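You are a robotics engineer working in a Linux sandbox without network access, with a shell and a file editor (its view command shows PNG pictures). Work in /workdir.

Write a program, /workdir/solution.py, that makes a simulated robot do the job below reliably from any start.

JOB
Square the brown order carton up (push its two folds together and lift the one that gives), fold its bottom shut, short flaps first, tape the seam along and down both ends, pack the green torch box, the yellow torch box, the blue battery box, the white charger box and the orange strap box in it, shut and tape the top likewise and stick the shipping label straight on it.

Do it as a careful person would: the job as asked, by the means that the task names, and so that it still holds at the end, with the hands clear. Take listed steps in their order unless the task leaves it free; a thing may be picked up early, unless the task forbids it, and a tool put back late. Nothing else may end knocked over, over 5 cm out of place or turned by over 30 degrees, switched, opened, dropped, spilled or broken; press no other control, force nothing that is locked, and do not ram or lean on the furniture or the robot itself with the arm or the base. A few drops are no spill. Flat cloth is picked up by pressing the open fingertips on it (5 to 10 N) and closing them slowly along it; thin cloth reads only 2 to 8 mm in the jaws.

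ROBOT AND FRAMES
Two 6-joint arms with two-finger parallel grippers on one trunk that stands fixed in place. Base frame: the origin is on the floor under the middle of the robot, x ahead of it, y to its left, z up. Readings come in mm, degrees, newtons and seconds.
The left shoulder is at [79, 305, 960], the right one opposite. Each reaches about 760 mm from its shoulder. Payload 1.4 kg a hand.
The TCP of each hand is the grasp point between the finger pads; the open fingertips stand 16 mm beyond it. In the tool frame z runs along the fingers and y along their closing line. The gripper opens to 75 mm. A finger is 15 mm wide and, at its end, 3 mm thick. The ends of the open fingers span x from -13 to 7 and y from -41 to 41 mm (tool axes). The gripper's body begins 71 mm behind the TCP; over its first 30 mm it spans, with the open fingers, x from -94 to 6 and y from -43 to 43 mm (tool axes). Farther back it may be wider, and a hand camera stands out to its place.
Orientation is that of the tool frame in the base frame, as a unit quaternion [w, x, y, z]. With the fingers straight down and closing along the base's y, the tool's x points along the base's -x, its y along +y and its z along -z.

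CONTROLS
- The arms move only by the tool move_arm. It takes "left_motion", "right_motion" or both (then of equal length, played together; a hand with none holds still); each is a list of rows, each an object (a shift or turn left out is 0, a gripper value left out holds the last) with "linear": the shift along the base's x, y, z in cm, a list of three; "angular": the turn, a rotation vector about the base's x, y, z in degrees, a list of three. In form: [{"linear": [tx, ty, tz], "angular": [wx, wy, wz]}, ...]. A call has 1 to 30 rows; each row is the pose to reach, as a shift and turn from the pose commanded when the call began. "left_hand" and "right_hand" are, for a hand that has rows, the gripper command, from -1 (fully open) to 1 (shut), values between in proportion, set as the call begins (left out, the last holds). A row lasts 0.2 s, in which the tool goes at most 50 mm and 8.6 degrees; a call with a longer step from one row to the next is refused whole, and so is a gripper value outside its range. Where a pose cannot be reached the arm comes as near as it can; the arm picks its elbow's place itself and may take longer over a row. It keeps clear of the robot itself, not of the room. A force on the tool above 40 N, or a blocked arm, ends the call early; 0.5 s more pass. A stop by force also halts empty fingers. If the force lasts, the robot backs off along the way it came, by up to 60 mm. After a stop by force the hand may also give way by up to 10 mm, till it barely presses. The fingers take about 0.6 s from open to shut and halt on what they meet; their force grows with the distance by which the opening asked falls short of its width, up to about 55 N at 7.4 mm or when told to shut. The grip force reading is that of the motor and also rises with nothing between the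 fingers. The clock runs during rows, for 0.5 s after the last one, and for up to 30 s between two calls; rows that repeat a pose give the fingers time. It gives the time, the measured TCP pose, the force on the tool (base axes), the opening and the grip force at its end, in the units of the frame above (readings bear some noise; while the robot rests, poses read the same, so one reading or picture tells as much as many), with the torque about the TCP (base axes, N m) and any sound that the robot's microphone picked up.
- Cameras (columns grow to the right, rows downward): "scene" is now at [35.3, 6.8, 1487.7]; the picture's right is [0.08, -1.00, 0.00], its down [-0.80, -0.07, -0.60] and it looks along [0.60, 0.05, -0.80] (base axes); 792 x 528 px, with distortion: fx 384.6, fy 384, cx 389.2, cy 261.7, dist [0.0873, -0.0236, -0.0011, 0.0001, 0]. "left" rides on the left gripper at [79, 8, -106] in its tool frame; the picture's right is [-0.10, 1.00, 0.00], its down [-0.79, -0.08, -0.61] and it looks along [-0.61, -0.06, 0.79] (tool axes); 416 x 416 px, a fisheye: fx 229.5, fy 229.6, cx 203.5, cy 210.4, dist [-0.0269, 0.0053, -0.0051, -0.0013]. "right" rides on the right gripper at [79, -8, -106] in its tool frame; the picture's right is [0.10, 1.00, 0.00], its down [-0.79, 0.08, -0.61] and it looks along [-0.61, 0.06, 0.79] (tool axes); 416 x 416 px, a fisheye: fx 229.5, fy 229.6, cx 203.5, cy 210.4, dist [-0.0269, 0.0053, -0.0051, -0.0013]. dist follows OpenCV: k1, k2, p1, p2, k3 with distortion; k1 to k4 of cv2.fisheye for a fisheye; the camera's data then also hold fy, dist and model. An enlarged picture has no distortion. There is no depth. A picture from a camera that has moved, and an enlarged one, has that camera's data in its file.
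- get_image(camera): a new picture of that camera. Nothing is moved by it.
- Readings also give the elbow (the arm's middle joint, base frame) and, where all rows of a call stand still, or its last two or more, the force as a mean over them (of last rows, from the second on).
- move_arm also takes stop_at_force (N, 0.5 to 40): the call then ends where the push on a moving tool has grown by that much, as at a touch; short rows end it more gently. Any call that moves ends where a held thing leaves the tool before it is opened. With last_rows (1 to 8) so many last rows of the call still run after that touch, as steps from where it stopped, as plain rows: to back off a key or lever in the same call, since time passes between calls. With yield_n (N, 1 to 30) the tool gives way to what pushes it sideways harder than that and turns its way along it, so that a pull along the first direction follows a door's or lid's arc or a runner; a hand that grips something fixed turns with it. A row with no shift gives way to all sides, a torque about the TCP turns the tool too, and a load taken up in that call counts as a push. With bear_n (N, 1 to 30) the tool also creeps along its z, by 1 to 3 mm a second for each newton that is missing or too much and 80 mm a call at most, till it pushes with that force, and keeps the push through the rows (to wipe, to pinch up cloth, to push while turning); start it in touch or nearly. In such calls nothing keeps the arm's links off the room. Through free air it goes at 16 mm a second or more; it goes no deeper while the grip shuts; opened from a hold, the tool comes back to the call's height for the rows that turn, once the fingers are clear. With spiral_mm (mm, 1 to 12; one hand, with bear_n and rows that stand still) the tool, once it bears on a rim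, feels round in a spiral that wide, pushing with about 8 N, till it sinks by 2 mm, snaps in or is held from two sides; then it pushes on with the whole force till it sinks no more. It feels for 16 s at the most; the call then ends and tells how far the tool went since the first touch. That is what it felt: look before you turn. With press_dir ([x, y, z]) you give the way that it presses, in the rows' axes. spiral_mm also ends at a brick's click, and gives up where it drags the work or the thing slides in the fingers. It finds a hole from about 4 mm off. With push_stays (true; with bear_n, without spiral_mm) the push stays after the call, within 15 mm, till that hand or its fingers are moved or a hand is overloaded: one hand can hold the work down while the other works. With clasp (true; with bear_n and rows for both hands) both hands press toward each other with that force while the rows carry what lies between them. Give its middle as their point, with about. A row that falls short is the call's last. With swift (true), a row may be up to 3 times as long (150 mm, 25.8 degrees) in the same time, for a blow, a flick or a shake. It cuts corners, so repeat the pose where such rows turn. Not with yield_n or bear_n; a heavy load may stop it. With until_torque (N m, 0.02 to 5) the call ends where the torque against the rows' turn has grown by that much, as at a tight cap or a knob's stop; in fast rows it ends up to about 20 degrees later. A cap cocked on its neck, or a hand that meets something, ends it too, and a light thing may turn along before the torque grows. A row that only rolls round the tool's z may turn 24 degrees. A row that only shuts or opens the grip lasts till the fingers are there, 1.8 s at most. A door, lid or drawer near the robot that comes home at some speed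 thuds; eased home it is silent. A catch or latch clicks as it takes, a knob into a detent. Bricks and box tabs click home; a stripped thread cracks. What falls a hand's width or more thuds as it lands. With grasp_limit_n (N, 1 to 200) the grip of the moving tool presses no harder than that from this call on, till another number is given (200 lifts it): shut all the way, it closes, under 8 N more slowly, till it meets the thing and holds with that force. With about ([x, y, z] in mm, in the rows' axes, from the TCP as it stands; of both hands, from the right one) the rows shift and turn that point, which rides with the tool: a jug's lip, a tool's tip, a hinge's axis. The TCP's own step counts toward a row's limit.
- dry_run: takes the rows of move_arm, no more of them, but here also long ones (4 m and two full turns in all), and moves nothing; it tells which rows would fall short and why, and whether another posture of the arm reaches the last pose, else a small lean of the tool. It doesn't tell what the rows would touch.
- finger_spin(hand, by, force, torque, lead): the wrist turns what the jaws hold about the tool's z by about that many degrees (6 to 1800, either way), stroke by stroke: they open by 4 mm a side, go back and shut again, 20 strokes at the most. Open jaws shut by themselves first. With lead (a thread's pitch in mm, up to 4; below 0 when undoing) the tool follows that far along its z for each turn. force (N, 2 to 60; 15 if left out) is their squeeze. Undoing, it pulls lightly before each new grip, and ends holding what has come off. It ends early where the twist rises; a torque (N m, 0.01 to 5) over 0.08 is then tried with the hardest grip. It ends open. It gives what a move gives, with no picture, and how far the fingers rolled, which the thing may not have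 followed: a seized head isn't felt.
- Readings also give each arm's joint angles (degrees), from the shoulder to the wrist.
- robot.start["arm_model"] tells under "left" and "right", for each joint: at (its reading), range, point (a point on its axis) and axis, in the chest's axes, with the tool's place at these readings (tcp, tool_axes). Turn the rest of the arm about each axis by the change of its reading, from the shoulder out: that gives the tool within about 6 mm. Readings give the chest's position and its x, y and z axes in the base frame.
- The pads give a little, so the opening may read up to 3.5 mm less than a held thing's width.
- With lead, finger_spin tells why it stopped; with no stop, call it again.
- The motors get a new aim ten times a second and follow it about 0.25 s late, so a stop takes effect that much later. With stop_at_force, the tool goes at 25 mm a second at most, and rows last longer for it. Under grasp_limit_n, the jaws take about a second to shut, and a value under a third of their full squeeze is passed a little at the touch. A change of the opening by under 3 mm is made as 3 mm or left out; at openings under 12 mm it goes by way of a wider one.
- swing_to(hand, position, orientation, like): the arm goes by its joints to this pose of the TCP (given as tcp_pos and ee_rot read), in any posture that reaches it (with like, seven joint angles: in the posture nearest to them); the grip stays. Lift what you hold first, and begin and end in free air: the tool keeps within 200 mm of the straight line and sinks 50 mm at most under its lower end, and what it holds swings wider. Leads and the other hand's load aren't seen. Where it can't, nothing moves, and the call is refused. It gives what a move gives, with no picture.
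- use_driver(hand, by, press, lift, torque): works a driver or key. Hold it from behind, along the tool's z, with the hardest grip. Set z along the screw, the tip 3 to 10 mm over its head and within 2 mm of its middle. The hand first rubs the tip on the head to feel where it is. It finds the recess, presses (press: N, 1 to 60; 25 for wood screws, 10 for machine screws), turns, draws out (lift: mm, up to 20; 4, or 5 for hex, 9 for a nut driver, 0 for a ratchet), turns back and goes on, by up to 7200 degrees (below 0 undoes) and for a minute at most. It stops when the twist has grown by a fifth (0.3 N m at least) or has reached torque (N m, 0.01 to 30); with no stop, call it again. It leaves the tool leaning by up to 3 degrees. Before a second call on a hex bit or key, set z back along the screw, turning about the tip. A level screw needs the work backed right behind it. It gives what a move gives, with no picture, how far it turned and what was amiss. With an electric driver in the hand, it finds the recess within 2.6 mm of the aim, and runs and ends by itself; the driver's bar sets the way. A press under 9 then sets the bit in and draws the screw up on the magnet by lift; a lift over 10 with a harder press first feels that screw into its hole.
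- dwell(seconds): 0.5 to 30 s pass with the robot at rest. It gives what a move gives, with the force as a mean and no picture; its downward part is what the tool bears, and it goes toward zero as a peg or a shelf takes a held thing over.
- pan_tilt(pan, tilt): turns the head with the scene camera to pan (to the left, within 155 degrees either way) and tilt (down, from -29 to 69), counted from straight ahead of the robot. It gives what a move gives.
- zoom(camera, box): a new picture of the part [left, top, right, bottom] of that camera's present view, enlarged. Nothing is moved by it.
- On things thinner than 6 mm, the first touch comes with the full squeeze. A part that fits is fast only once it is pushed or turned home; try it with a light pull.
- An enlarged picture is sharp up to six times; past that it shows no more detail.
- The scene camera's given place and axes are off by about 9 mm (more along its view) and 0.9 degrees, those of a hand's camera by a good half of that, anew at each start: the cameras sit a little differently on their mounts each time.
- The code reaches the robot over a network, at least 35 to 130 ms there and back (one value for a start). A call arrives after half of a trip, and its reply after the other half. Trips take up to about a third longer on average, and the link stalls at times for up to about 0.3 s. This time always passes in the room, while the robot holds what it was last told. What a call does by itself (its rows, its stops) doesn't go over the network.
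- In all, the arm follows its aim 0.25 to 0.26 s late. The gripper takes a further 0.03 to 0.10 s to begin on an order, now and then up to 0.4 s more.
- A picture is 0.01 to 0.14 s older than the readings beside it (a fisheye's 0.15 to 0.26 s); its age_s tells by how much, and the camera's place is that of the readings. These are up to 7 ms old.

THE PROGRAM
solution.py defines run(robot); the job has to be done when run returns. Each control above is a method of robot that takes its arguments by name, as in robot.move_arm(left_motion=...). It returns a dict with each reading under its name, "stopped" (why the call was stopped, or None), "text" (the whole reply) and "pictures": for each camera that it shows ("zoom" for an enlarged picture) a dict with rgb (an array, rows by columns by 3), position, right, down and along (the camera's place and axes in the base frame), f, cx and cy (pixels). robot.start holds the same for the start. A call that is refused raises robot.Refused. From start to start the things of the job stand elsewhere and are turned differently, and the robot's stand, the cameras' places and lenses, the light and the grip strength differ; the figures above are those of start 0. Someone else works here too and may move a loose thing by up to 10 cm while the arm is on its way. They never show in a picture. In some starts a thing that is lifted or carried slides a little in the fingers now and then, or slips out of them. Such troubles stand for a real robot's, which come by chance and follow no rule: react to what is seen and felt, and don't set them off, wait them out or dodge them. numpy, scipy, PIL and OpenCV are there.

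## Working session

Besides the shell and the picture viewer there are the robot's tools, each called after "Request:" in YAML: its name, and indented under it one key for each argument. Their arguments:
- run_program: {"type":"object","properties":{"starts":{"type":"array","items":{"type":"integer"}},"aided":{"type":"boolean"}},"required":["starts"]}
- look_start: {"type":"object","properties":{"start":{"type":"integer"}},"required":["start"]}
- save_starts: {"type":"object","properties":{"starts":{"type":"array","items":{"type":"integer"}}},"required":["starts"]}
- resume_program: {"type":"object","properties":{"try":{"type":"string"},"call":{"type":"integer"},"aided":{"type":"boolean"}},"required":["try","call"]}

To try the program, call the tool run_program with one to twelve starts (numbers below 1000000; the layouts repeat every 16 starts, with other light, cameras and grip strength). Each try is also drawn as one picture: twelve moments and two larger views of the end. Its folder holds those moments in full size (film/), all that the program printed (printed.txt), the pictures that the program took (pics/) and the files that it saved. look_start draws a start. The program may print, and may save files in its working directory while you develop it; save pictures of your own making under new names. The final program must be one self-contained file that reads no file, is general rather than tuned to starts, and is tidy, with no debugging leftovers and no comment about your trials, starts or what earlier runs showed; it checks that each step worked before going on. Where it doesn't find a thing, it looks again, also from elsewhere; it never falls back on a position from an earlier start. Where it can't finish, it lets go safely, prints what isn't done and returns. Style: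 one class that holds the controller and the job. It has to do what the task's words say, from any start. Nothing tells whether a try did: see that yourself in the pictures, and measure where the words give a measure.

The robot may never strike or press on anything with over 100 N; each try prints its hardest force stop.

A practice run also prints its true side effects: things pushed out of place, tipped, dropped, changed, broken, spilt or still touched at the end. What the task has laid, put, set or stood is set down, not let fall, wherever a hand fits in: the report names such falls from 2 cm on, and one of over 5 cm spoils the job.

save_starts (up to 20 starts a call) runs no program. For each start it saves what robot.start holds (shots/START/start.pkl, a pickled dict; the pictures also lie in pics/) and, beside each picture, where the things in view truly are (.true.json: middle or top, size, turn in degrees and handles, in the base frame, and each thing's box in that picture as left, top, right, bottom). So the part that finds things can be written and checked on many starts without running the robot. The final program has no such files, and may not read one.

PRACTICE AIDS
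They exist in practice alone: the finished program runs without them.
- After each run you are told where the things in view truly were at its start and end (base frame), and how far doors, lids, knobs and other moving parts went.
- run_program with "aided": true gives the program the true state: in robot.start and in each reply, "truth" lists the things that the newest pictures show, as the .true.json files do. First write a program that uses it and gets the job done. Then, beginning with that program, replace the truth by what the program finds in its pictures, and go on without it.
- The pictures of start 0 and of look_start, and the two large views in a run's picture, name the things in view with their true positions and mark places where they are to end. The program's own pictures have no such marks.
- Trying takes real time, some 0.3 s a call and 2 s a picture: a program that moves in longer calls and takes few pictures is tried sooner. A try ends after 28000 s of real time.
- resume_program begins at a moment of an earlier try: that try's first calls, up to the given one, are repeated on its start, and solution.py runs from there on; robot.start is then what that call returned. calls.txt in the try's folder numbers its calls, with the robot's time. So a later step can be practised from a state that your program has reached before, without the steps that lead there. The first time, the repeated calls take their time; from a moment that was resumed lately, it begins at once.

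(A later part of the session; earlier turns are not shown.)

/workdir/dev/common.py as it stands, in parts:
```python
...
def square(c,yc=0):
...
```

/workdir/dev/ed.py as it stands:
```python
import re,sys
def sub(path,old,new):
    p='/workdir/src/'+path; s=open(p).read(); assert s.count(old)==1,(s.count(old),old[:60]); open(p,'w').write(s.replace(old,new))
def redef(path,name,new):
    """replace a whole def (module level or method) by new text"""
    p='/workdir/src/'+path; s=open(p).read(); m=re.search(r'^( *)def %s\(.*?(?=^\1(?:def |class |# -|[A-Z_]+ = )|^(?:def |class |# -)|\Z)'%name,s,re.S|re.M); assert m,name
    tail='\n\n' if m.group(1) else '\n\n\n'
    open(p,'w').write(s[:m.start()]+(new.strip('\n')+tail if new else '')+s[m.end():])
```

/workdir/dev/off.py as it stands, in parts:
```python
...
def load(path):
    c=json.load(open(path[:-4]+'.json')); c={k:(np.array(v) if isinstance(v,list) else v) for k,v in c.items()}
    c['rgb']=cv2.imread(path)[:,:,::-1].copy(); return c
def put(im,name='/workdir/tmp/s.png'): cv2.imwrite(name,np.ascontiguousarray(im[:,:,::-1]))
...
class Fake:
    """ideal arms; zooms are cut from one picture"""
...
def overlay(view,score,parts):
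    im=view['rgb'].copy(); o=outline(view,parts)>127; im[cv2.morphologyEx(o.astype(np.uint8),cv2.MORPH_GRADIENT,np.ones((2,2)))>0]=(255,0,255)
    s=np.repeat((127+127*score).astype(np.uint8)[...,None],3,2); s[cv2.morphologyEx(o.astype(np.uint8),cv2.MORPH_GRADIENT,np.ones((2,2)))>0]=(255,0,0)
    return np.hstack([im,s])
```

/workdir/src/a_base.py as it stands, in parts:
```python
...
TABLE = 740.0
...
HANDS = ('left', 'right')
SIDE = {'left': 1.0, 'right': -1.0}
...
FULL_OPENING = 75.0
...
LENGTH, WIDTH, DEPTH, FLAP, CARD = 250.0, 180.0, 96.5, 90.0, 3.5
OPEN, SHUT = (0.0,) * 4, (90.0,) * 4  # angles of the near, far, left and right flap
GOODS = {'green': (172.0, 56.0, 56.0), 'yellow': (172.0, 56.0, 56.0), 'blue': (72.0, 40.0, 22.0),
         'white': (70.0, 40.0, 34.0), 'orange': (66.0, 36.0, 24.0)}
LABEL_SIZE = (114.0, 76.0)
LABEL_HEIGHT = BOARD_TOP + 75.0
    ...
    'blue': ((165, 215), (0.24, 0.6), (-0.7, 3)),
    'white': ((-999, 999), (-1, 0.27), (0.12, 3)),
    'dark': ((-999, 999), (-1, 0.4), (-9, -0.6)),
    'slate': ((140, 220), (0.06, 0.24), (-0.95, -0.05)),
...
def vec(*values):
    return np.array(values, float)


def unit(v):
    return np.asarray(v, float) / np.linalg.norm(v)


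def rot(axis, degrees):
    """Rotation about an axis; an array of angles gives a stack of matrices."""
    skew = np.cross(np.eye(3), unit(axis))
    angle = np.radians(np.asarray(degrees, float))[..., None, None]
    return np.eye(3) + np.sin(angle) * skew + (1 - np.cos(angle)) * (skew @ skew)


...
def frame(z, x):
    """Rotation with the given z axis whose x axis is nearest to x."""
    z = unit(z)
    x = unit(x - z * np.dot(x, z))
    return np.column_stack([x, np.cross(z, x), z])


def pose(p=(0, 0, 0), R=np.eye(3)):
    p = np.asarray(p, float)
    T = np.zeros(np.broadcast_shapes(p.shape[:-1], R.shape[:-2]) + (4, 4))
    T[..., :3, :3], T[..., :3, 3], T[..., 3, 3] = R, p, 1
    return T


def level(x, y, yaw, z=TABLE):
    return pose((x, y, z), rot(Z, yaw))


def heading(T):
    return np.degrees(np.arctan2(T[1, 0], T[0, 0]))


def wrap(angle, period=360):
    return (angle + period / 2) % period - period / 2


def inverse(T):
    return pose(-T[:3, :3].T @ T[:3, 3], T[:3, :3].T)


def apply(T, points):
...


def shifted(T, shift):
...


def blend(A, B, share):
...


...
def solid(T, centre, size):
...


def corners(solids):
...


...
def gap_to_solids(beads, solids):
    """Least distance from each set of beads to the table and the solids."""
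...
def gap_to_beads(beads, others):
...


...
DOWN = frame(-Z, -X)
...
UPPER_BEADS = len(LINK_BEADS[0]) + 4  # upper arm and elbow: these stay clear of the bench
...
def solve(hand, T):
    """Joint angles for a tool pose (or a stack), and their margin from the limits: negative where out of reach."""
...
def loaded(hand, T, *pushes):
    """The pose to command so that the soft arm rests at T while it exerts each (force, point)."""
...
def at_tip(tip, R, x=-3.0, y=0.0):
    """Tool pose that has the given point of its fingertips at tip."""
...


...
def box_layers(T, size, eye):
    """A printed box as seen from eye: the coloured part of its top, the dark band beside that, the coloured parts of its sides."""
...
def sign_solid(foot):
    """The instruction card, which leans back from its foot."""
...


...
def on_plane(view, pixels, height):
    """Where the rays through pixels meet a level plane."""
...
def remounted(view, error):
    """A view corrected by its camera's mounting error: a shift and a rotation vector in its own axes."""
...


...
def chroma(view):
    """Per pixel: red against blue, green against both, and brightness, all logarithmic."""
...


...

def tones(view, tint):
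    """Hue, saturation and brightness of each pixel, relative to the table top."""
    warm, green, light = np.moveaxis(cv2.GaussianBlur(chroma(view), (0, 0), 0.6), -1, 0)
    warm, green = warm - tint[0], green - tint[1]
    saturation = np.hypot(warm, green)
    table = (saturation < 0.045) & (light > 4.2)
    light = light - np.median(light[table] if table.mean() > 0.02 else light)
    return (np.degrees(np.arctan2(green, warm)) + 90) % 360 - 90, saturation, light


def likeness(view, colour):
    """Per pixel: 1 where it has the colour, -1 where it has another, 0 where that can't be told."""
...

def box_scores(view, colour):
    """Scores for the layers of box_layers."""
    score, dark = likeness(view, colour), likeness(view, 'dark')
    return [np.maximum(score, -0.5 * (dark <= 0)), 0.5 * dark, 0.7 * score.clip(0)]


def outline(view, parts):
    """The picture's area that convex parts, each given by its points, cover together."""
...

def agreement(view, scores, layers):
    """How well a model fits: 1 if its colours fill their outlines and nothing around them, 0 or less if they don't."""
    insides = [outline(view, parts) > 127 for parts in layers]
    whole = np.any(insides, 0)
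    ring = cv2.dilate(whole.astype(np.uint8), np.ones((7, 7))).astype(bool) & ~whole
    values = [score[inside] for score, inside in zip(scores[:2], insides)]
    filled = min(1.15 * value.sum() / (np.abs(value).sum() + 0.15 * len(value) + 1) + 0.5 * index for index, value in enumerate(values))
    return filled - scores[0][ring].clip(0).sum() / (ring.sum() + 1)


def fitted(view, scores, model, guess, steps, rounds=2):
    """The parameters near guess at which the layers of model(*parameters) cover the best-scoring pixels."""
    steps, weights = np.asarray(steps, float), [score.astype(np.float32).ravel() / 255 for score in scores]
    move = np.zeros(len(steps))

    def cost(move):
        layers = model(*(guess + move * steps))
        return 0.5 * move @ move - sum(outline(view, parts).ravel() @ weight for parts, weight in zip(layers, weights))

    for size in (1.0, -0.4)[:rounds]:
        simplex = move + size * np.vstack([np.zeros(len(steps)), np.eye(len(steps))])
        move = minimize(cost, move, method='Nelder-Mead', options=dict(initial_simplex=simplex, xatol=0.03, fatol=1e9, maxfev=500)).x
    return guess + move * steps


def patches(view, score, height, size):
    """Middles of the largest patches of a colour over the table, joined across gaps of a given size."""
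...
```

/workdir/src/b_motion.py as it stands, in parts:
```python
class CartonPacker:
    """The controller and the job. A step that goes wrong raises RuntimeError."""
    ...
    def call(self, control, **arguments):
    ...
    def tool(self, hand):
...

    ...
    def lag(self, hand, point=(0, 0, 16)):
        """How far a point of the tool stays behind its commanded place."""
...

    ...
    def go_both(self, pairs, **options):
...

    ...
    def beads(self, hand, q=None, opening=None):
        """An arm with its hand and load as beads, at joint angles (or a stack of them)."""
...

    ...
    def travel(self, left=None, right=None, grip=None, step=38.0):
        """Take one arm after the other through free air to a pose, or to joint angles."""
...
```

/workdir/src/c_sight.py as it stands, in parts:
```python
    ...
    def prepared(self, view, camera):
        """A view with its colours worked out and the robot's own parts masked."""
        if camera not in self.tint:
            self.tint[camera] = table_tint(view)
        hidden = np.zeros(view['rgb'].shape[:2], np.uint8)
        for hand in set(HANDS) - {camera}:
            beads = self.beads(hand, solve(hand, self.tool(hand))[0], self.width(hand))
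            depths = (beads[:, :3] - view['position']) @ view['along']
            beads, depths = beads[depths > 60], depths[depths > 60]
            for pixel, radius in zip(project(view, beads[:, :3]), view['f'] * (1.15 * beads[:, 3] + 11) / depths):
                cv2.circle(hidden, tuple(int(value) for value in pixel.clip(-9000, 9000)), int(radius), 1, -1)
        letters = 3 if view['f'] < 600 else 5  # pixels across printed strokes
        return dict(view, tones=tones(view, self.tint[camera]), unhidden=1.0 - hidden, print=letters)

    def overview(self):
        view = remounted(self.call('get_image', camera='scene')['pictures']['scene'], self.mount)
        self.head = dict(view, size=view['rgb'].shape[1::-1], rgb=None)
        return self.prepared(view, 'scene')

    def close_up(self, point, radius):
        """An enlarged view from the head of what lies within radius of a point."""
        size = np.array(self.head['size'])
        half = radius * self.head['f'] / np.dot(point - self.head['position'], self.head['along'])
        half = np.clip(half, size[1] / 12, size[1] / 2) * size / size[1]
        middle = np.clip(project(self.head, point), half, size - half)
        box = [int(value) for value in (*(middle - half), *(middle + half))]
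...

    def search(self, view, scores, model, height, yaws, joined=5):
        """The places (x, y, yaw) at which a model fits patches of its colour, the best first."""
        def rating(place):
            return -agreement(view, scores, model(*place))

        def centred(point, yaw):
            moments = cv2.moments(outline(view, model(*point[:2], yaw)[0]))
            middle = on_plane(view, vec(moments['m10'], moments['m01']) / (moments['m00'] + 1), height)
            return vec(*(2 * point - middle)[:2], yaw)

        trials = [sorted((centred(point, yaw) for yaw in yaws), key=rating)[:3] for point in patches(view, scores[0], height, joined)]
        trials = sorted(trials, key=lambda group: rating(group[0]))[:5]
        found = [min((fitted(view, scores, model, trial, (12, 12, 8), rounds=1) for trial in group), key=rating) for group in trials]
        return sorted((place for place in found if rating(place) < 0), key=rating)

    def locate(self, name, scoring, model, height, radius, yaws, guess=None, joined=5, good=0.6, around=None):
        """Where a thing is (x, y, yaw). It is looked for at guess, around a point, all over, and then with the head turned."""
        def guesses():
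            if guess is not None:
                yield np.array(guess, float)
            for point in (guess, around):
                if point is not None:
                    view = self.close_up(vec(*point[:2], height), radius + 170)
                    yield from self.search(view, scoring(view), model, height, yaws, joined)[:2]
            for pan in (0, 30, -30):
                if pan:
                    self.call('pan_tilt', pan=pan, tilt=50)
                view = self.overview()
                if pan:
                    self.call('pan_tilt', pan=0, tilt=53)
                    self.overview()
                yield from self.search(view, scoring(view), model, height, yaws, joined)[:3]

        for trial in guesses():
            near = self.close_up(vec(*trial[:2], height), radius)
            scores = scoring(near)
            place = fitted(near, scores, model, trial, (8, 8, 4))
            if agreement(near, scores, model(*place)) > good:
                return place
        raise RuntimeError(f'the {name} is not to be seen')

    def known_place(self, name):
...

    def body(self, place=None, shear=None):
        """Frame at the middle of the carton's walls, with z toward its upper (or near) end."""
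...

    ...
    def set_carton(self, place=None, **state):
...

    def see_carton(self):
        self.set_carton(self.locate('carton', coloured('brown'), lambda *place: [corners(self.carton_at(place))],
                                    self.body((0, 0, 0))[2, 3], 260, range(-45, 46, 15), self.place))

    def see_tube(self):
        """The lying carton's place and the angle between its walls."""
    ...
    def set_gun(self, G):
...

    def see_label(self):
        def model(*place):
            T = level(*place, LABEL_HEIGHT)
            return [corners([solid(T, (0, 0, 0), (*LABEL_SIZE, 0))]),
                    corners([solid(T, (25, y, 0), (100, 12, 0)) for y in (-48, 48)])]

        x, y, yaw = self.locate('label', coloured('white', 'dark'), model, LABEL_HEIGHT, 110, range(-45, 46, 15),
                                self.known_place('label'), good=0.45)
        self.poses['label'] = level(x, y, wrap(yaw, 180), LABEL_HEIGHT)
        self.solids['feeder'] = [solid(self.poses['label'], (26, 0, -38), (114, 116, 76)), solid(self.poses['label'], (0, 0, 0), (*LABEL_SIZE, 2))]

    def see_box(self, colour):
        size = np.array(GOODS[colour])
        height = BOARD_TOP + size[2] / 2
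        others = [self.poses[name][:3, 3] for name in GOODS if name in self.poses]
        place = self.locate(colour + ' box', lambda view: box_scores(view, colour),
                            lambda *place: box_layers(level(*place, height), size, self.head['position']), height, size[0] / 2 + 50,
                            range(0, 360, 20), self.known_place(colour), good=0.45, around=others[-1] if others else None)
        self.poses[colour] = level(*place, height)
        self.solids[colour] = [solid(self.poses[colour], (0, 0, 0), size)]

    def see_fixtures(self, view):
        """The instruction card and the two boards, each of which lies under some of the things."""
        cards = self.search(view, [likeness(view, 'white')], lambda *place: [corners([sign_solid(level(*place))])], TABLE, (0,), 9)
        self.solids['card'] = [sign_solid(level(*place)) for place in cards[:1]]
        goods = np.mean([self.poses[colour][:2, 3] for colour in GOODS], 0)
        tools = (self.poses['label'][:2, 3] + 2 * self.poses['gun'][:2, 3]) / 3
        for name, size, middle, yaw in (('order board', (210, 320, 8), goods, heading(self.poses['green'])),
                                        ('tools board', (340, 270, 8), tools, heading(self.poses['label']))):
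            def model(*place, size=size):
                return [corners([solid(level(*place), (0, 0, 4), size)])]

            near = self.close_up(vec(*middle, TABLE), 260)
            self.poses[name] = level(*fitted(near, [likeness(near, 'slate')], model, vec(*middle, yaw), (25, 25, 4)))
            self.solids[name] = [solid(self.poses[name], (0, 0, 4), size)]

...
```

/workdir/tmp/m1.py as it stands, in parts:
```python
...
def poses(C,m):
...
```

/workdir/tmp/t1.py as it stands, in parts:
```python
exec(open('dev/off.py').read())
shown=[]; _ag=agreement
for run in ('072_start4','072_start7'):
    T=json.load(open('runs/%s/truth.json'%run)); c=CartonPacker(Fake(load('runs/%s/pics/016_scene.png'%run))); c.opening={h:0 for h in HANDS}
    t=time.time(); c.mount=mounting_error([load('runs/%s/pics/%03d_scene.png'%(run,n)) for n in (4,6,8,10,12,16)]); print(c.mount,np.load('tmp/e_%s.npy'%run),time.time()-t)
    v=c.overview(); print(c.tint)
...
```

View /workdir/tmp/s.png

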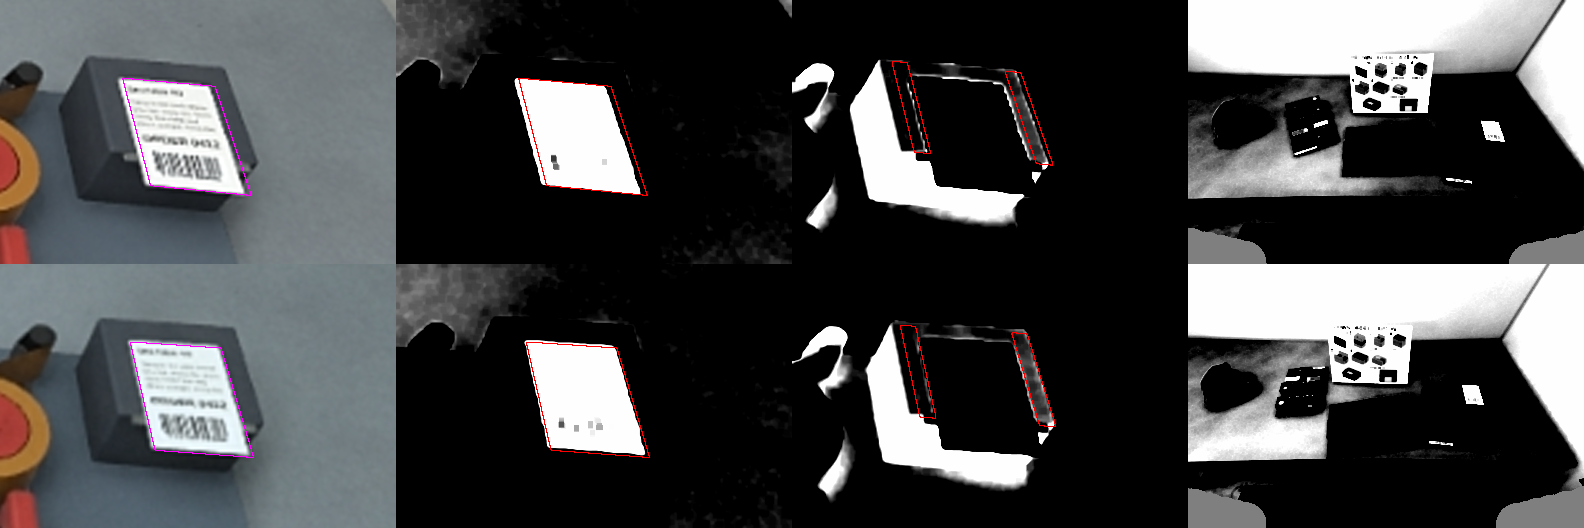

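```bash
cd /workdir; cat > tmp/e.py <<'E'
exec(open('/workdir/dev/ed.py').read())
redef('a_base.py','tones','''
def tones(view, tint):
    """Hue, saturation and brightness of each pixel, relative to the table top near it."""
    warm, green, light = np.moveaxis(cv2.GaussianBlur(chroma(view), (0, 0), 0.6), -1, 0)
    warm, green = warm - tint[0], green - tint[1]
    saturation = np.hypot(warm, green)
    table = cv2.erode(((saturation < 0.055) & (light > 4.2)).astype(np.float32), np.ones((3, 3)))
    light = light - np.median(light[table > 0] if table.mean() > 0.02 else light)
    total, weight = (cv2.GaussianBlur(image, (0, 0), 35) for image in (light * table, table))
    return (np.degrees(np.arctan2(green, warm)) + 90) % 360 - 90, saturation, light - total / (weight + 0.003)
''')
redef('a_base.py','coloured','''
def coloured(colour):
    return lambda view: [likeness(view, colour)]
''')
redef('c_sight.py','overview','''
    def overview(self):
        """The head's whole view, with what lies beyond the table masked."""
        view = remounted(self.call('get_image', camera='scene')['pictures']['scene'], self.mount)
        self.head = dict(view, size=view['rgb'].shape[1::-1], rgb=None)
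        view = self.prepared(view, 'scene')
        tiles = [vec(x, y, TABLE) + corners([solid(pose(), (0, 0, 0), (130, 200, 0))])[0]
                 for x in range(215, 1020, 130) for y in range(-700, 701, 200)]
        view['unhidden'] *= outline(view, tiles) > 0
        return view
''')
sub('c_sight.py',"cv2.moments(outline(view, model(*point[:2], yaw)[0]))","cv2.moments(outline(view, model(*point[:2], yaw)[0]) * view['unhidden'])")
redef('c_sight.py','see_label','''
    def see_label(self):
        def model(*place):
            return [corners([solid(level(*place, LABEL_HEIGHT), (0, 0, 0), (*LABEL_SIZE, 0))])]

        x, y, yaw = self.locate('label', coloured('white'), model, LABEL_HEIGHT, 110, range(-45, 46, 15), self.known_place('label'))
        label = self.poses['label'] = level(x, y, wrap(yaw, 180), LABEL_HEIGHT)
        self.solids['feeder'] = [solid(label, (26, 0, -38), (114, 116, 76)), solid(label, (0, 0, 0), (*LABEL_SIZE, 2))]
''')
sub('c_sight.py',"TABLE, (0,), 9)","TABLE + 70, (0,), 9)")
sub('a_base.py',"(-1, 0.27), (0.12, 3))","(-1, 0.27), (0.15, 3))")
sub('a_base.py',"(-1, 0.4), (-9, -0.6))","(-1, 0.4), (-9, -0.55))")
E
python3 tmp/e.py; python3 tmp/t1.py
```

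```text
[-3.5  3.2  9.6  0.8 -0.6 -0.1] [-2.9  3.1 10.2  0.8 -0.6 -0.1] 7.503122329711914
{'scene': array([-0.1,  0. ], dtype=float32)}
see_carton () 2.5s [518.2 -12.4   4.1] [509.0, 79.0, 742.0] -86.0
see_gun () 0.2s [2.  3.8 0. ] 1.1215309505395767
see_label () 0.5s [0.1 4.  0. ] 89.97419725575016
the green box is not to be seen
see_box ('green',) 0.8s Traceback (most recent call last):
  File "/workdir/tmp/t1.py", line 17, in <module>
    t_=[x for n,x in T.items() if n.startswith(k)][0]; tr(c.see_box,k); print(c.poses[k][:3,3]-t_['centre'],heading(c.poses[k])-t_['yaw'])
                                                                              ~~~~~~~^^^
KeyError: 'green'
```

View /workdir/tmp/s.png

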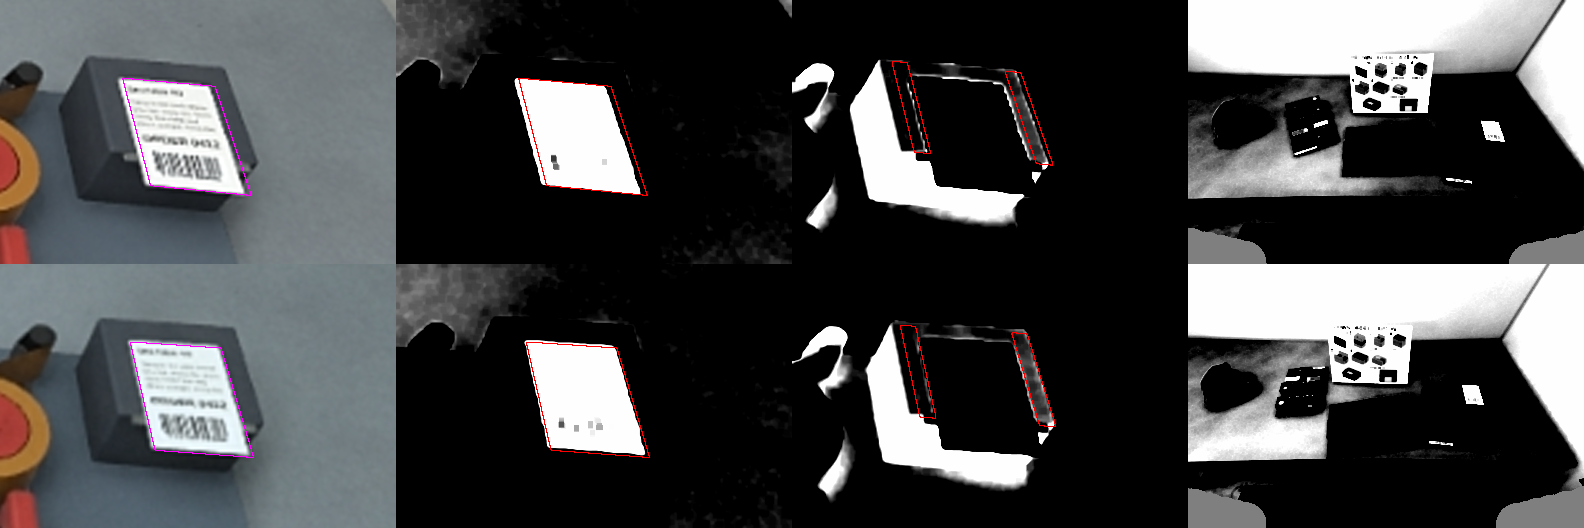

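```bash
cd /workdir; cat > tmp/e.py <<'E'
exec(open('/workdir/dev/ed.py').read())
redef('a_base.py','box_scores','''
def box_scores(view, colour):
    """Scores for the layers of box_layers."""
    score, dark = likeness(view, colour), likeness(view, 'dark').clip(0)
    return [np.maximum(score, 0.5 * (dark - 1.4)), 0.5 * (dark - score.clip(0)), 0.7 * score.clip(0)]
''')
redef('a_base.py','agreement','''
def agreement(view, scores, layers):
    """How well a model fits: 1 if its colour fills its first layer and nothing around it, 0 or less if it doesn't."""
    insides = [outline(view, parts) > 127 for parts in layers]
    whole = np.any(insides, 0)
    ring = cv2.dilate(whole.astype(np.uint8), np.ones((7, 7))).astype(bool) & ~whole
    values = scores[0][insides[0]]
    return 1.15 * values.sum() / (np.abs(values).sum() + 0.15 * len(values) + 1) - 2 * scores[0][ring].clip(0).sum() / (ring.sum() + 1)


def covered(view, scores, layers):
    return sum(outline(view, parts).ravel() @ score.ravel() for parts, score in zip(layers, scores)) / 255
''')
redef('a_base.py','fitted','''
def fitted(view, scores, model, guess, steps, rounds=2):
    """The parameters near guess at which the layers of model(*parameters) cover the best-scoring pixels."""
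    steps, move = np.asarray(steps, float), np.zeros(len(steps))
    for size in (1.0, -0.4)[:rounds]:
        simplex = move + size * np.vstack([np.zeros(len(steps)), np.eye(len(steps))])
        move = minimize(lambda move: 0.5 * move @ move - covered(view, scores, model(*(guess + move * steps))), move,
                        method='Nelder-Mead', options=dict(initial_simplex=simplex, xatol=0.03, fatol=1e9, maxfev=500)).x
    return guess + move * steps
''')
sub('c_sight.py',"unhidden=1.0 - hidden,","unhidden=1 - hidden.astype(np.float32),")
redef('c_sight.py','search','''
    def search(self, view, scores, model, height, yaws, joined=5):
        """The places (x, y, yaw) at which a model fits patches of its colour, the best first."""
        def cover(place):
            return covered(view, scores, model(*place))

        def fit(place):
            return agreement(view, scores, model(*place))

        def centred(point, yaw):
            moments = cv2.moments(outline(view, model(*point[:2], yaw)[0]) * view['unhidden'])
            middle = on_plane(view, vec(moments['m10'], moments['m01']) / (moments['m00'] + 1), height)
            return vec(*(2 * point - middle)[:2], yaw)

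        groups = [sorted((centred(point, yaw) for yaw in yaws), key=cover)[-4:] for point in patches(view, scores[0], height, joined)]
        found = [max((fitted(view, scores, model, trial, (12, 12, 8), rounds=1) for trial in group), key=cover)
                 for group in sorted(groups, key=lambda group: fit(group[-1]))[-5:]]
        return sorted((place for place in found if fit(place) > 0), key=fit, reverse=True)
''')
E
python3 tmp/e.py; python3 tmp/t1.py
```

```text
[-3.5  3.2  9.6  0.8 -0.6 -0.1] [-2.9  3.1 10.2  0.8 -0.6 -0.1] 7.491267442703247
{'scene': array([-0.1,  0. ], dtype=float32)}
see_carton () 3.2s [518.2 -12.7   4.2] [509.0, 79.0, 742.0] -86.0
see_gun () 0.2s [2.  3.8 0. ] 1.1215309505395767
see_label () 0.5s [0.2 4.  0. ] 89.94867924012644
see_box ('green',) 0.3s [10.   3.9  0. ] 180.7299510559281
the yellow box is not to be seen
see_box ('yellow',) 1.5s Traceback (most recent call last):
  File "/workdir/tmp/t1.py", line 17, in <module>
    t_=[x for n,x in T.items() if n.startswith(k)][0]; tr(c.see_box,k); print(c.poses[k][:3,3]-t_['centre'],heading(c.poses[k])-t_['yaw'])
                                                                              ~~~~~~~^^^
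KeyError: 'yellow'
```

```bash
cd /workdir; cat > tmp/e.py <<'E'
exec(open('/workdir/dev/ed.py').read())
sub('c_sight.py',"outline(view, model(*point[:2], yaw)[0]) *","outline(view, sum(model(*point[:2], yaw)[::2], [])) *")
sub('c_sight.py',"            place = fitted(near, scores, model, trial, (8, 8, 4))\n",
"""            turns = (0, 180) if len(scores) > 1 else (0,)
            place = max((fitted(near, scores, model, trial + (0, 0, turn), (8, 8, 4)) for turn in turns),
                        key=lambda place: covered(near, scores, model(*place)))
""")
E
python3 tmp/e.py; cat > tmp/t2.py <<'E'
exec(open('dev/off.py').read())
rows=[]
for run,k in (('072_start4','yellow'),('072_start4','white'),('072_start7','blue')):
    T=json.load(open('runs/%s/truth.json'%run)); c=CartonPacker(Fake(load('runs/%s/pics/016_scene.png'%run))); c.opening={h:0 for h in HANDS}; c.mount=np.load('tmp/e_%s.npy'%run)
    v=c.overview(); t=[x for n,x in T.items() if n.startswith(k)][0]; size=np.array(GOODS[k]); z=c.close_up(vec(*t['centre']),size[0]/2+50)
    m=lambda *p:box_layers(level(*p,t['centre'][2]),size,v['position']); sc=box_scores(z,k)
    for turn in (0,180):
        p=fitted(z,sc,m,vec(*t['centre'][:2],t['yaw']+turn),(8,8,4)); print(k,turn,p-vec(*t['centre'][:2],t['yaw']),covered(z,sc,m(*p)),agreement(z,sc,m(*p)))
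        if turn==0: L=m(*p)
    print(c.search(v,box_scores(v,k),m,t['centre'][2],range(0,360,20)))
    rows.append(np.hstack([overlay(z,sc[0],L[0]),overlay(z,sc[1],L[1])[:,396:],overlay(z,sc[2],L[2])[:,396:]]))
put(np.vstack(rows))
E
python3 tmp/t2.py; python3 tmp/t1.py 2>&1 | cut -c1-200; python3 tmp/t2.py >/dev/null
```

```text
yellow 0 [-1.3 -3.2 -0.1] 8348.14 0.31576013056129104
yellow 180 [ 14.1   3.9 181.5] 8021.363 0.16880447464871273
[array([688. , 408.1, 114.2])]
white 0 [-1.6 -2.1  0.6] 2019.9453 0.8636303544044495
white 180 [  9.5   2.9 180.2] 2233.9492 0.8748635649681091
[array([160.7, 528.7, 285. ]), array([635.7, 329.6, 113. ]), array([202.4, -65. ,  89.4])]
blue 0 [ 5.  -9.5  0.7] 1286.8164 0.708289511909698
blue 180 [ -9.7 -12.8 173.3] 1137.3391 0.5408064973802904
[array([717.7, 375.4,  90.9]), array([695.7, 728. ,  29.7]), array([662.5, 740.3, -23.3]), array([534.6, 784.1, 284.9]), array([692. , 737.1, 183.2])]
[-3.5  3.2  9.6  0.8 -0.6 -0.1] [-2.9  3.1 10.2  0.8 -0.6 -0.1] 7.551353216171265
{'scene': array([-0.1,  0. ], dtype=float32)}
see_carton () 3.2s [518.2 -12.7   4.2] [509.0, 79.0, 742.0] -86.0
see_gun () 0.2s [2.  3.8 0. ] 1.1215309505395767
see_label () 0.5s [0.2 4.  0. ] 89.94867924012644
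see_box ('green',) 0.3s [9.8 3.9 0. ] 180.48287155150803
the yellow box is not to be seen
see_box ('yellow',) 1.4s Traceback (most recent call last):
  File "/workdir/tmp/t1.py", line 17, in <module>
    t_=[x for n,x in T.items() if n.startswith(k)][0]; tr(c.see_box,k); print(c.poses[k][:3,3]-t_['centre'],heading(c.poses[k])-t_['yaw'])
                                                                              ~~~~~~~^^^
KeyError: 'yellow'
```

View /workdir/tmp/s.png

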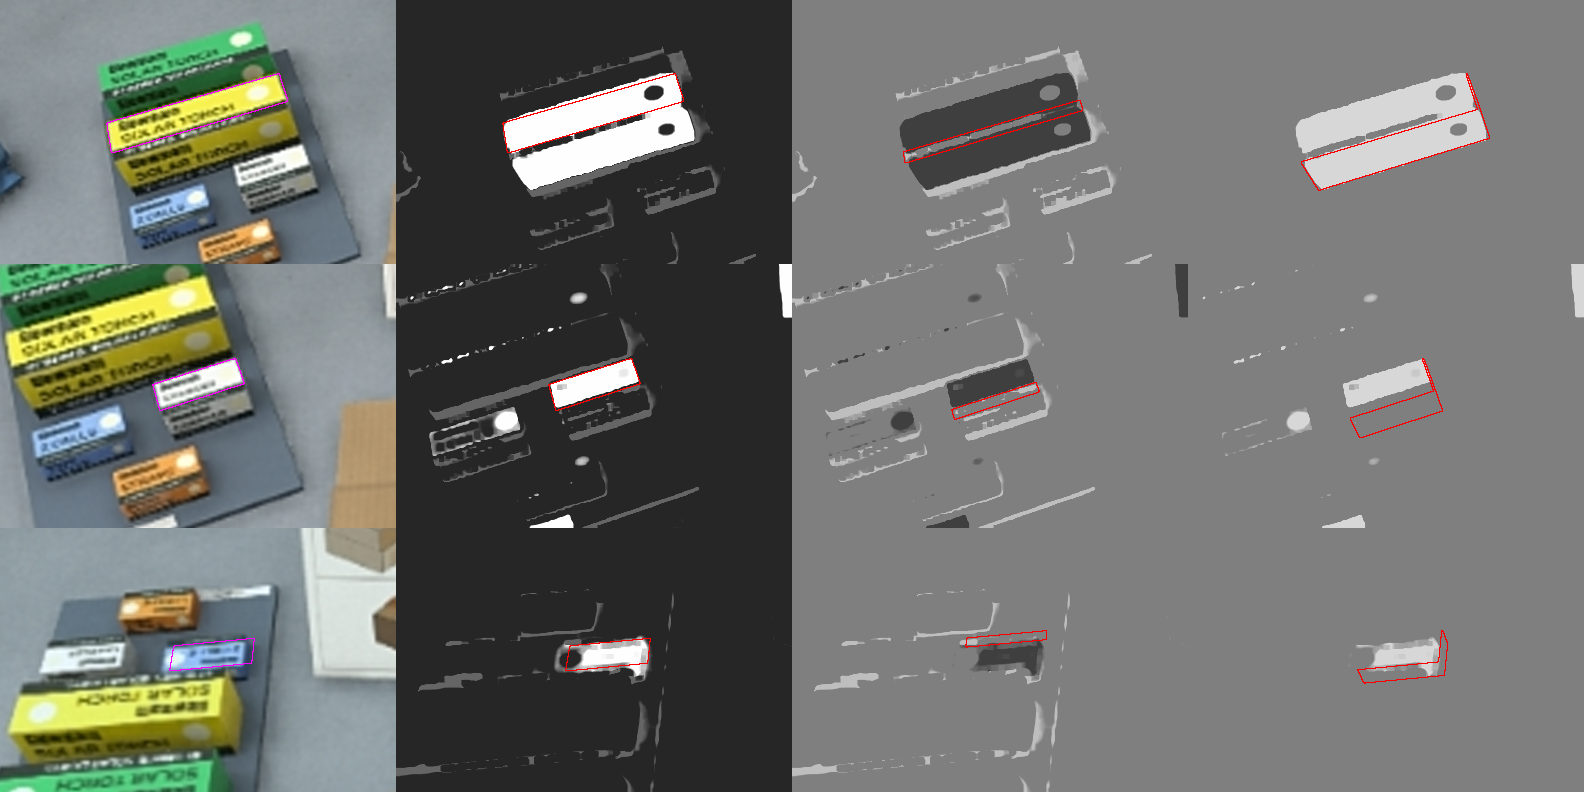

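```bash
cd /workdir; cat > tmp/e.py <<'E'
exec(open('/workdir/dev/ed.py').read())
redef('a_base.py','box_scores','''
def box_scores(view, colour):
    """Scores for the layers of box_layers."""
    score, dark, pale = likeness(view, colour), likeness(view, 'dark').clip(0), likeness(view, 'white').clip(0)
    return [np.maximum(score, 0.5 * (dark + pale - 1.2)), 0.5 * (dark - score.clip(0)), 0.7 * score.clip(0) * (colour != 'white')]
''')
sub('a_base.py',"""    whole = np.any(insides, 0)
    ring = cv2.dilate(whole.astype(np.uint8), np.ones((7, 7))).astype(bool) & ~whole
""","""    whole = np.any(insides, 0).astype(np.uint8)
    ring = cv2.dilate(whole, np.ones((11, 11))) > cv2.dilate(whole, np.ones((5, 5)))
""")
E
python3 tmp/e.py; cd src; cat > d_carton.py <<'E'
    # ------------------------------------------------------------ squaring the carton

    def lane(self):
        """The range of y between the two boards."""
        right, left = (np.vstack(corners(self.solids[name]))[:, 1] for name in ('tools board', 'order board'))
        return right.max(), left.min()

    def at_folds(self, base, shear, force, leans, lift=0.0, apart=0.0):
        """Both hands squeezing the folds of the lying carton. base is the middle of the wall it lies on."""
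        R = base[:3, :3]
        left_tip = apply(base, (0, LENGTH / 2 + 4 + apart, lift))
        fold = apply(base, vec(0, -LENGTH / 2 - 2 - apart, 4) + rot(X, -shear) @ (0, -WIDTH, 0))
        squeeze = force * unit(apply(base, (0, LENGTH / 2, 4)) - fold)
        left, right = (R @ rot(X, -lean) @ rot(Y, -20) @ DOWN for lean in leans)
        overlap = np.interp(shear, (22, 45), (9, 13))
        planted = -Z * min(force, 2.5) * (lift == 0)
        return {'left': loaded('left', at_tip(left_tip, left, x=6), (planted - squeeze * (1, 1, 0.3), left_tip)),
                'right': loaded('right', pose(fold + right @ (-4, -5, overlap - 16), right), (squeeze + 0.6 * Z * (shear > 3), fold))}

    def base_frame(self):
        return level(*self.place) @ pose((0, WIDTH / 2 * np.cos(np.radians(self.shear)), 0))

    def reach_for(self, goals, see, grip):
        """Travel to the poses that goals() gives, and look again there, until the carton is where they expect it."""
        for _ in range(4):
            before = self.place
            self.travel(**goals(), grip=grip)
            see()
            if np.linalg.norm((self.place - before) * (1, 1, 2.5)) < 15:
                return
        raise RuntimeError('the carton does not stay put')

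    def pop(self):
        """Push the folds of the flat carton together, lifting the right one, until it gives. Returns the table's felt heights."""
        def start(height):
            pair = self.at_folds(self.base_frame(), 2, 0, (8, -4), apart=13)
            return {hand: shifted(pair[hand], Z * height) for hand in HANDS}

        self.reach_for(lambda: start(70), self.see_carton, grip={'left': 0, 'right': 0})
        base = self.base_frame()
        self.go_both([start(25), start(-7)], step=12, rest=3)
        felt = {hand: Z * np.clip(-7 - self.lag(hand)[2], -7, 4) for hand in HANDS}

        def squeeze(*stages):
            pairs = [self.at_folds(base, *stage) for stage in stages]
            self.go_both([{hand: shifted(pair[hand], felt[hand]) for hand in HANDS} for pair in pairs], step=8, rest=2)
            return np.linalg.norm(apply(self.tool('left'), (0, 0, 16)) - apply(self.tool('right'), (0, 0, 10)))

        squeeze((2, 8, (10, -6)))
        flat = squeeze((8, 8, (12, -8)), (22, 8, (20, 0)), (22, 8, (20, 18)))
        for force in (14, 18, 22, 26, 30):
            if squeeze((22, force, (20, 18))) < flat - 16:
                squeeze((35, 5, (22, 15)))
                return felt
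        squeeze((22, 4, (20, 0)), (3, 4, (10, -6)), (3, 0, (10, -6), 4, 10))
        self.go_both([start(70)])
        raise RuntimeError('the carton did not open')

    def square_up(self):
        """Open the carton and fold it past square for a while, so that it springs back to square."""
        self.see_tube()
        if self.shear > 85:
            return
        if self.shear < 15:
            self.set_carton(shear=2.0)
            felt = self.pop()
            shears = (48, 60)
        else:
            felt, shears = dict.fromkeys(HANDS, 0 * Z), (self.shear, self.shear)
        base = self.base_frame()

        def held(base, shear, force, lift=12.0, apart=0.0):
            leans = np.interp(shear, (30, 55, 100, 125), (20, 30, 50, 60)), np.interp(shear, (55, 125), (12, 20))
            pair = self.at_folds(base, shear, force, leans, lift, apart)
            return {hand: shifted(pair[hand], felt[hand]) for hand in HANDS}

        if self.shear >= 15:
            self.travel(**{hand: shifted(T, 30 * Z) for hand, T in held(base, self.shear, 0, apart=25).items()}, grip={'left': 0, 'right': 0})
            self.go_both([held(base, self.shear, 0, apart=15)], step=12)
        right, left = self.lane()
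        goal = level(410, max(right + 145, left - 330), 0)
        self.go_both([held(base, shears[0], 4.5, lift=5), held(base, shears[1], 4.5)]
                     + [held(blend(base, goal, share), shears[1] + (78 - shears[1]) * share, 4.5) for share in (0.25, 0.5, 0.75, 1)]
                     + [held(goal, shear, 4) for shear in (90, 102, 115, 127)], step=10, rest=2)
        self.call('dwell', seconds=10)
        self.go_both([held(goal, shear, 0) for shear in (110, 95, 82)] + [held(goal, 78, 0, lift=40, apart=25)], step=15)
        self.set_carton((*goal[:2, 3], 0), shear=90.0)
        self.see_tube()
        if self.shear < 85:
            raise RuntimeError('the carton is not square')

    # ------------------------------------------------------------ moving the carton

    def clasped(self, middle, yaw, pitch, force, apart=0.0):
        """Both hands pressing the outer face of an open finger on the carton's end walls."""
        W, pair = pose(middle, rot(Z, yaw) @ rot(Y, pitch)), {}
        for hand, side in SIDE.items():
            tip = vec(0, side * (LENGTH / 2 + 2 + apart), 0)
            R = frame(rot(Z, -25 * side) @ X, -Z)
            T = W @ at_tip(tip, R, x=1, y=-side * (FULL_OPENING / 2 + 3))
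            pair[hand] = loaded(hand, T, (0.6 * Z * (force > 0) - side * force * W[:3, 1], apply(W, tip)))
        return pair

    def balance_point(self):
        return apply(self.body(), Z * 15 * ((self.lower != OPEN) - (self.upper != OPEN)))

    def clasp_way(self, goal, turn, pitch, heavy=False):
        """Arguments of clasped along the way that takes the carton to goal, turning it forward by a right angle or not at all."""
        start, force = self.balance_point(), 10 if heavy else 6
        end = vec(*goal[:2], start[2])
        top = start[2] + (0 if heavy else 12)
        if turn:
            reaches = [DEPTH / 2 + (FLAP if flaps == OPEN else 2) for flaps in (self.upper, self.lower)]
            offset = (start - self.body()[:3, 3]) @ self.body()[:3, 2]
            top = TABLE + 14 + np.hypot(reaches[1] + offset, WIDTH / 2 + CARD)
            end[2] = TABLE + (reaches[1] + offset if self.lying else WIDTH / 2 + CARD)
        yaw = self.place[2]
        way = [(start + 15 * Z, yaw, pitch, 0, 28), (start, yaw, pitch, 0, 8), (start, yaw, pitch, force)]
        way += [(vec(*start[:2], max(top, start[2])), yaw, pitch, force)]
        way += [(vec(*(start + (end - start) * min(1, share * 2))[:2], max(top, start[2])), yaw + (goal[2] - yaw) * min(1, share * 2),
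                 pitch + 90 * turn * share, force) for share in np.linspace(0, 1, 7)[1:]]
        pitch += 90 * turn
        return way + [(end - 2 * Z, goal[2], pitch, force), (end - 2 * Z, goal[2], pitch, 0, 6), (end + 10 * Z, goal[2], pitch, 0, 28)]

    def best_clasp(self, goals, turn, heavy=False):
        """The roomiest way to one of the goals: its room, the goal and the hands' pitch."""
        obstacles, options = self.obstacles('carton'), []
        for goal, pitch in itertools.product(goals, (15, 20, 25, 30, 35) if turn else (30, 45, 60, 75, 90)):
            pairs = [self.clasped(*stage) for stage in self.clasp_way(goal, turn, pitch, heavy)]
            room = min(self.room(hand, np.array([pair[hand] for pair in pairs]), obstacles, FULL_OPENING).min() for hand in HANDS)
            options.append((min(room, 35) - 0.05 * abs(pitch - (25 if turn else 55)), goal, pitch))
        return max(options, key=lambda option: option[0])

    def carry_carton(self, goals, turn=False, heavy=False):
        plan = {}

        def approach():
            room, plan['goal'], plan['pitch'] = self.best_clasp(goals, turn, heavy)
            if room < -4:
                raise RuntimeError('the hands have no room to take the carton')
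            return self.clasped(*self.clasp_way(plan['goal'], turn, plan['pitch'], heavy)[0])

        self.reach_for(approach, self.see_carton, grip=dict.fromkeys(HANDS, FULL_OPENING))
        pairs = [self.clasped(*stage) for stage in self.clasp_way(plan['goal'], turn, plan['pitch'], heavy)]
        self.go_both(pairs[1:3], step=9, rest=2)
        self.go_both(pairs[3:-2], step=12, turn=5, rest=2)
        self.go_both(pairs[-2:], step=9, grip=dict.fromkeys(HANDS, FULL_OPENING))
        if turn:
            if not self.lying:
                self.upper, self.lower = self.lower, self.upper
            self.lying = not self.lying
        self.set_carton(plan['goal'])
        self.see_carton()

    def slide_carton(self, goal, heavy=False, slack=12):
        """Bring the carton to a place, unless it is there already."""
        for _ in range(3):
            if np.linalg.norm((self.place - goal) * (1, 1, 3)) < slack:
                return
            self.carry_carton([goal], heavy=heavy)
            slack = max(slack, 25)

    def turn_carton(self, prefer_y=0.0):
        """Tip the carton forward, away from the robot, by a right angle."""
        right, left = self.lane()
        middle = (right + left) / 2
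        goals = [(x, y, 0) for x in (385, 400) for y in {np.clip(prefer_y, right + 150, left - 150), middle}]
        if self.best_clasp(goals, True)[0] < 10:
            self.slide_carton((420, middle, 0))
        self.carry_carton(goals, turn=True)

E
cat > z_end.py <<'E'
    def steps(self):
        return [('find the things', self.survey),
                ('square the carton up', self.square_up),
                ('stand it bottom up', self.turn_carton)]

    def work(self):
        for name, step in self.steps():
            step()


def run(robot):
    CartonPacker(robot).work()
E
cd ..; cat > dev/layouts.py <<'E'
"""true layouts from shots -> a packer with ideal arms and no vision"""
exec(open('/workdir/dev/off.py').read())
def truth_of(s):
    t=json.load(open('/workdir/shots/%d/pics/000_scene.true.json'%s)); t=t if isinstance(t,list) else t['things']
    for cam in ('left','right'):
        u=json.load(open('/workdir/shots/%d/pics/000_%s.true.json'%(s,cam))); t+=u if isinstance(u,list) else u['things']
    return {x['name']:x for x in t}
if __name__=='__main__':
    for s in range(16):
        T=truth_of(s); l=T.get('shipping label'); g=T.get('red tape gun')
        print(s,[n for n in ('shipping label','red tape gun','order board','green torch box','yellow torch box','blue battery box','white charger box','orange strap box') if n not in T], l and g and (apply(inverse(level(*l['centre'][:2],l['yaw']+90)),g['centre'])[:2],g['yaw']-l['yaw']-90))
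E
python3 dev/layouts.py
```

```text
0 ['red tape gun'] None
1 ['red tape gun', 'order board'] None
2 [] (array([-66.8, 155.8]), 0.0)
3 ['red tape gun'] None
4 ['order board'] (array([-67.4, 154.9]), 0.0)
5 ['red tape gun', 'order board'] None
6 [] (array([-67.2, 155.7]), 0.0)
7 ['order board'] (array([-65.8, 155.9]), 0.0)
8 ['order board'] (array([-67., 155.]), 0.0)
9 ['red tape gun'] None
10 ['order board'] (array([-65.7, 155.9]), 0.0)
11 ['order board'] (array([-67.5, 154.8]), 0.0)
12 ['red tape gun', 'order board'] None
13 ['red tape gun', 'order board'] None
14 ['red tape gun'] None
15 ['red tape gun'] None
```

```bash
cd /workdir; cat > dev/layouts.py <<'E'
"""true layouts from shots -> a packer with ideal arms and no vision"""
exec(open('/workdir/dev/off.py').read())
def truth_of(s):
    t=[]
    for cam in ('scene','left','right'):
        u=json.load(open('/workdir/shots/%d/pics/000_%s.true.json'%(s,cam))); t+=u if isinstance(u,list) else u['things']
    return {x['name']:x for x in t}
LAY=[(515,127,-10),(390,179,7),(449,233,10),(529,130,0),(508,77,4),(439,130,19),(402,84,13),(435,132,9),(418,232,-5),(398,126,3),(502,228,12),(515,173,-1),(413,76,-11),(493,126,-5),(378,103,1),(336,176,-8)]
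CARDS=json.load(open('/workdir/dev/cards.json')) if os.path.exists('/workdir/dev/cards.json') else {}
class Ideal(CartonPacker):
    def __init__(c,s):
        super().__init__(Fake()); c.robot.hook=c.check; c.opening={h:0 for h in HANDS}; T=truth_of(s); c.worst={}; c.skip=()
        l=T['shipping label']; L=c.poses['label']=level(*l['centre'][:2],wrap(l['yaw']+90,180),823); c.set_gun(L@pose((-67,155.5,-46))); c.poses['gun home']=c.poses['gun']
        c.solids['feeder']=[solid(L,(26,0,-38),(114,116,76)),solid(L,(0,0,0),(*LABEL_SIZE,2))]
        for k in GOODS:
            t=[x for n,x in T.items() if n.startswith(k)][0]; c.poses[k]=level(*t['centre'][:2],t['yaw'],t['centre'][2]); c.solids[k]=[solid(c.poses[k],(0,0,0),GOODS[k])]
        g,y=c.poses['green'][:3,3],c.poses['yellow'][:3,3]; p=g+120*unit(y-g)
        c.poses['order board']=level(*p[:2],heading(c.poses['green'])); c.poses['tools board']=L@pose((-65,70,-83))
        for n,size in (('order board',(210,320,8)),('tools board',(340,270,8))): c.solids[n]=[solid(c.poses[n],(0,0,4),size)]
        c.solids['card']=[sign_solid(level(*CARDS.get(str(s),(LAY[s][0]+250,80,0))))]
        x,y,w=LAY[s]; c.set_carton((*apply(level(x,y,w),(0,-90,0))[:2],w)); c.head=dict(position=vec(35,0,1488))
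    def check(c,hands):
        f=sys._getframe(3)
        while f.f_code.co_name in('call','play','go','go_both','grip','squeeze'): f=f.f_back
        w=c.worst.setdefault(f.f_code.co_name,{})
        def low(k,v):
            if v<w.get(k,1e9): w[k]=v
        B={}
        for h in HANDS:
            q,m=solve(h,c.robot.T[h]); B[h]=c.beads(h,q,c.opening[h])
            if h in hands:
                low('ik',m)
                for n,sol in c.solids.items():
                    if n not in c.skip and (n!='carton' or f.f_code.co_name=='travel'): low(n,gap_to_solids(B[h][UPPER_BEADS:]+(0,0,1000,0),[(shifted(T,1000*Z),s) for T,s in sol]))
        low('arms',gap_to_beads(B['left'],B['right'])-20)
    def report(c,limit=12):
        out='; '.join('%s: %s'%(n,' '.join('%s=%.0f'%kv for kv in w.items() if kv[1]<(5 if kv[0]=='ik' else limit))) for n,w in c.worst.items() if any(v<(5 if k=='ik' else limit) for k,v in w.items())); c.worst={}; return out
for _n in dir(CartonPacker):
    if _n.startswith('see_'): setattr(Ideal,_n,lambda *a,**k:None)
def attempt(c,f,*a,**k):
    try: f(*a,**k)
    except RuntimeError as e: print('   ERR',f.__name__,e)
E
cat > tmp/cards.py <<'E'
exec(open('dev/layouts.py').read())
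out={}; ims=[]
for s in range(16):
    st=pickle.load(open('shots/%d/start.pkl'%s,'rb')); f=Fake(st['pictures']['scene']); c=CartonPacker(f); c.reading=dict(st); f.reply=lambda **k:dict(stopped=None,**k); v=c.overview()
    m=lambda *p:[corners([sign_solid(level(*p))])]; r=c.search(v,[likeness(v,'white')],m,TABLE+70,(0,),9); print(s,r[:2],[round(float(agreement(v,[likeness(v,'white')],m(*p))),2) for p in r[:2]])
    if r: out[s]=r[0].tolist()
    ims.append(cv2.resize(overlay(v,likeness(v,'white'),m(*r[0])[0] if r else [])[:,:792],(396,264)))
json.dump(out,open('dev/cards.json','w')); put(np.vstack([np.hstack(ims[i:i+4]) for i in range(0,16,4)]))
E
python3 tmp/cards.py
```

```text
0 [array([ 913.1, -151.4,   76. ]), array([1038. ,   32.1,  -22.2])] [0.24, 0.12]
1 [array([ 474. , -725.2,   93.1]), array([ 479.7, -725.5,   93.4])] [0.66, 0.65]
2 [array([747.1, 175.1,  -8.8]), array([567.5, -67.5,  68.6])] [0.17, 0.04]
3 [array([ 325.8, -759.2, -138.6]), array([760.7,  38.3,  -0.8])] [0.71, 0.35]
4 [array([  56.7, -813.8,   -4.2]), array([909.3, -41.6, -30.1])] [0.58, 0.27]
5 [array([ -49.6, -488.5,    0. ]), array([721.4,  60.7,  -4.1])] [0.34, 0.22]
6 [array([692.9, -15.2,   9.2]), array([1047.6,  530.8,    0.4])] [0.32, 0.09]
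7 [array([ 199.9, -682.1, -124. ]), array([ 691.1, -806. ,   52.9])] [0.64, 0.17]
8 [array([ 768.9, -725.2,  -89.2]), array([ 380.2, -598.3,   42.7])] [0.66, 0.26]
9 [array([1027.6, -595. ,   -1.1]), array([1026.3, -639.7,   -1.1])] [0.32, 0.3]
10 [array([ 624.3, -754.8,   19.1]), array([ 183.4, -575.4,  -20.8])] [0.27, 0.27]
11 [array([ 393.6, -630.6,   47.5]), array([ 594.4, -790.2,   28.5])] [0.22, 0.2]
12 [array([1064. , -729.8,   -1.8])] [0.01]
13 [array([ 332.7, -748.8, -132.7]), array([ 654.8, -812.3,   52.6])] [0.54, 0.18]
14 [array([1004.6, -558.6,   -2.5]), array([868.7, 176.6, -57.1])] [0.44, 0.03]
15 [array([ 392. , -740.8,  -88.5]), array([803.4, 166.2,  -0.1])] [0.57, 0.17]
```

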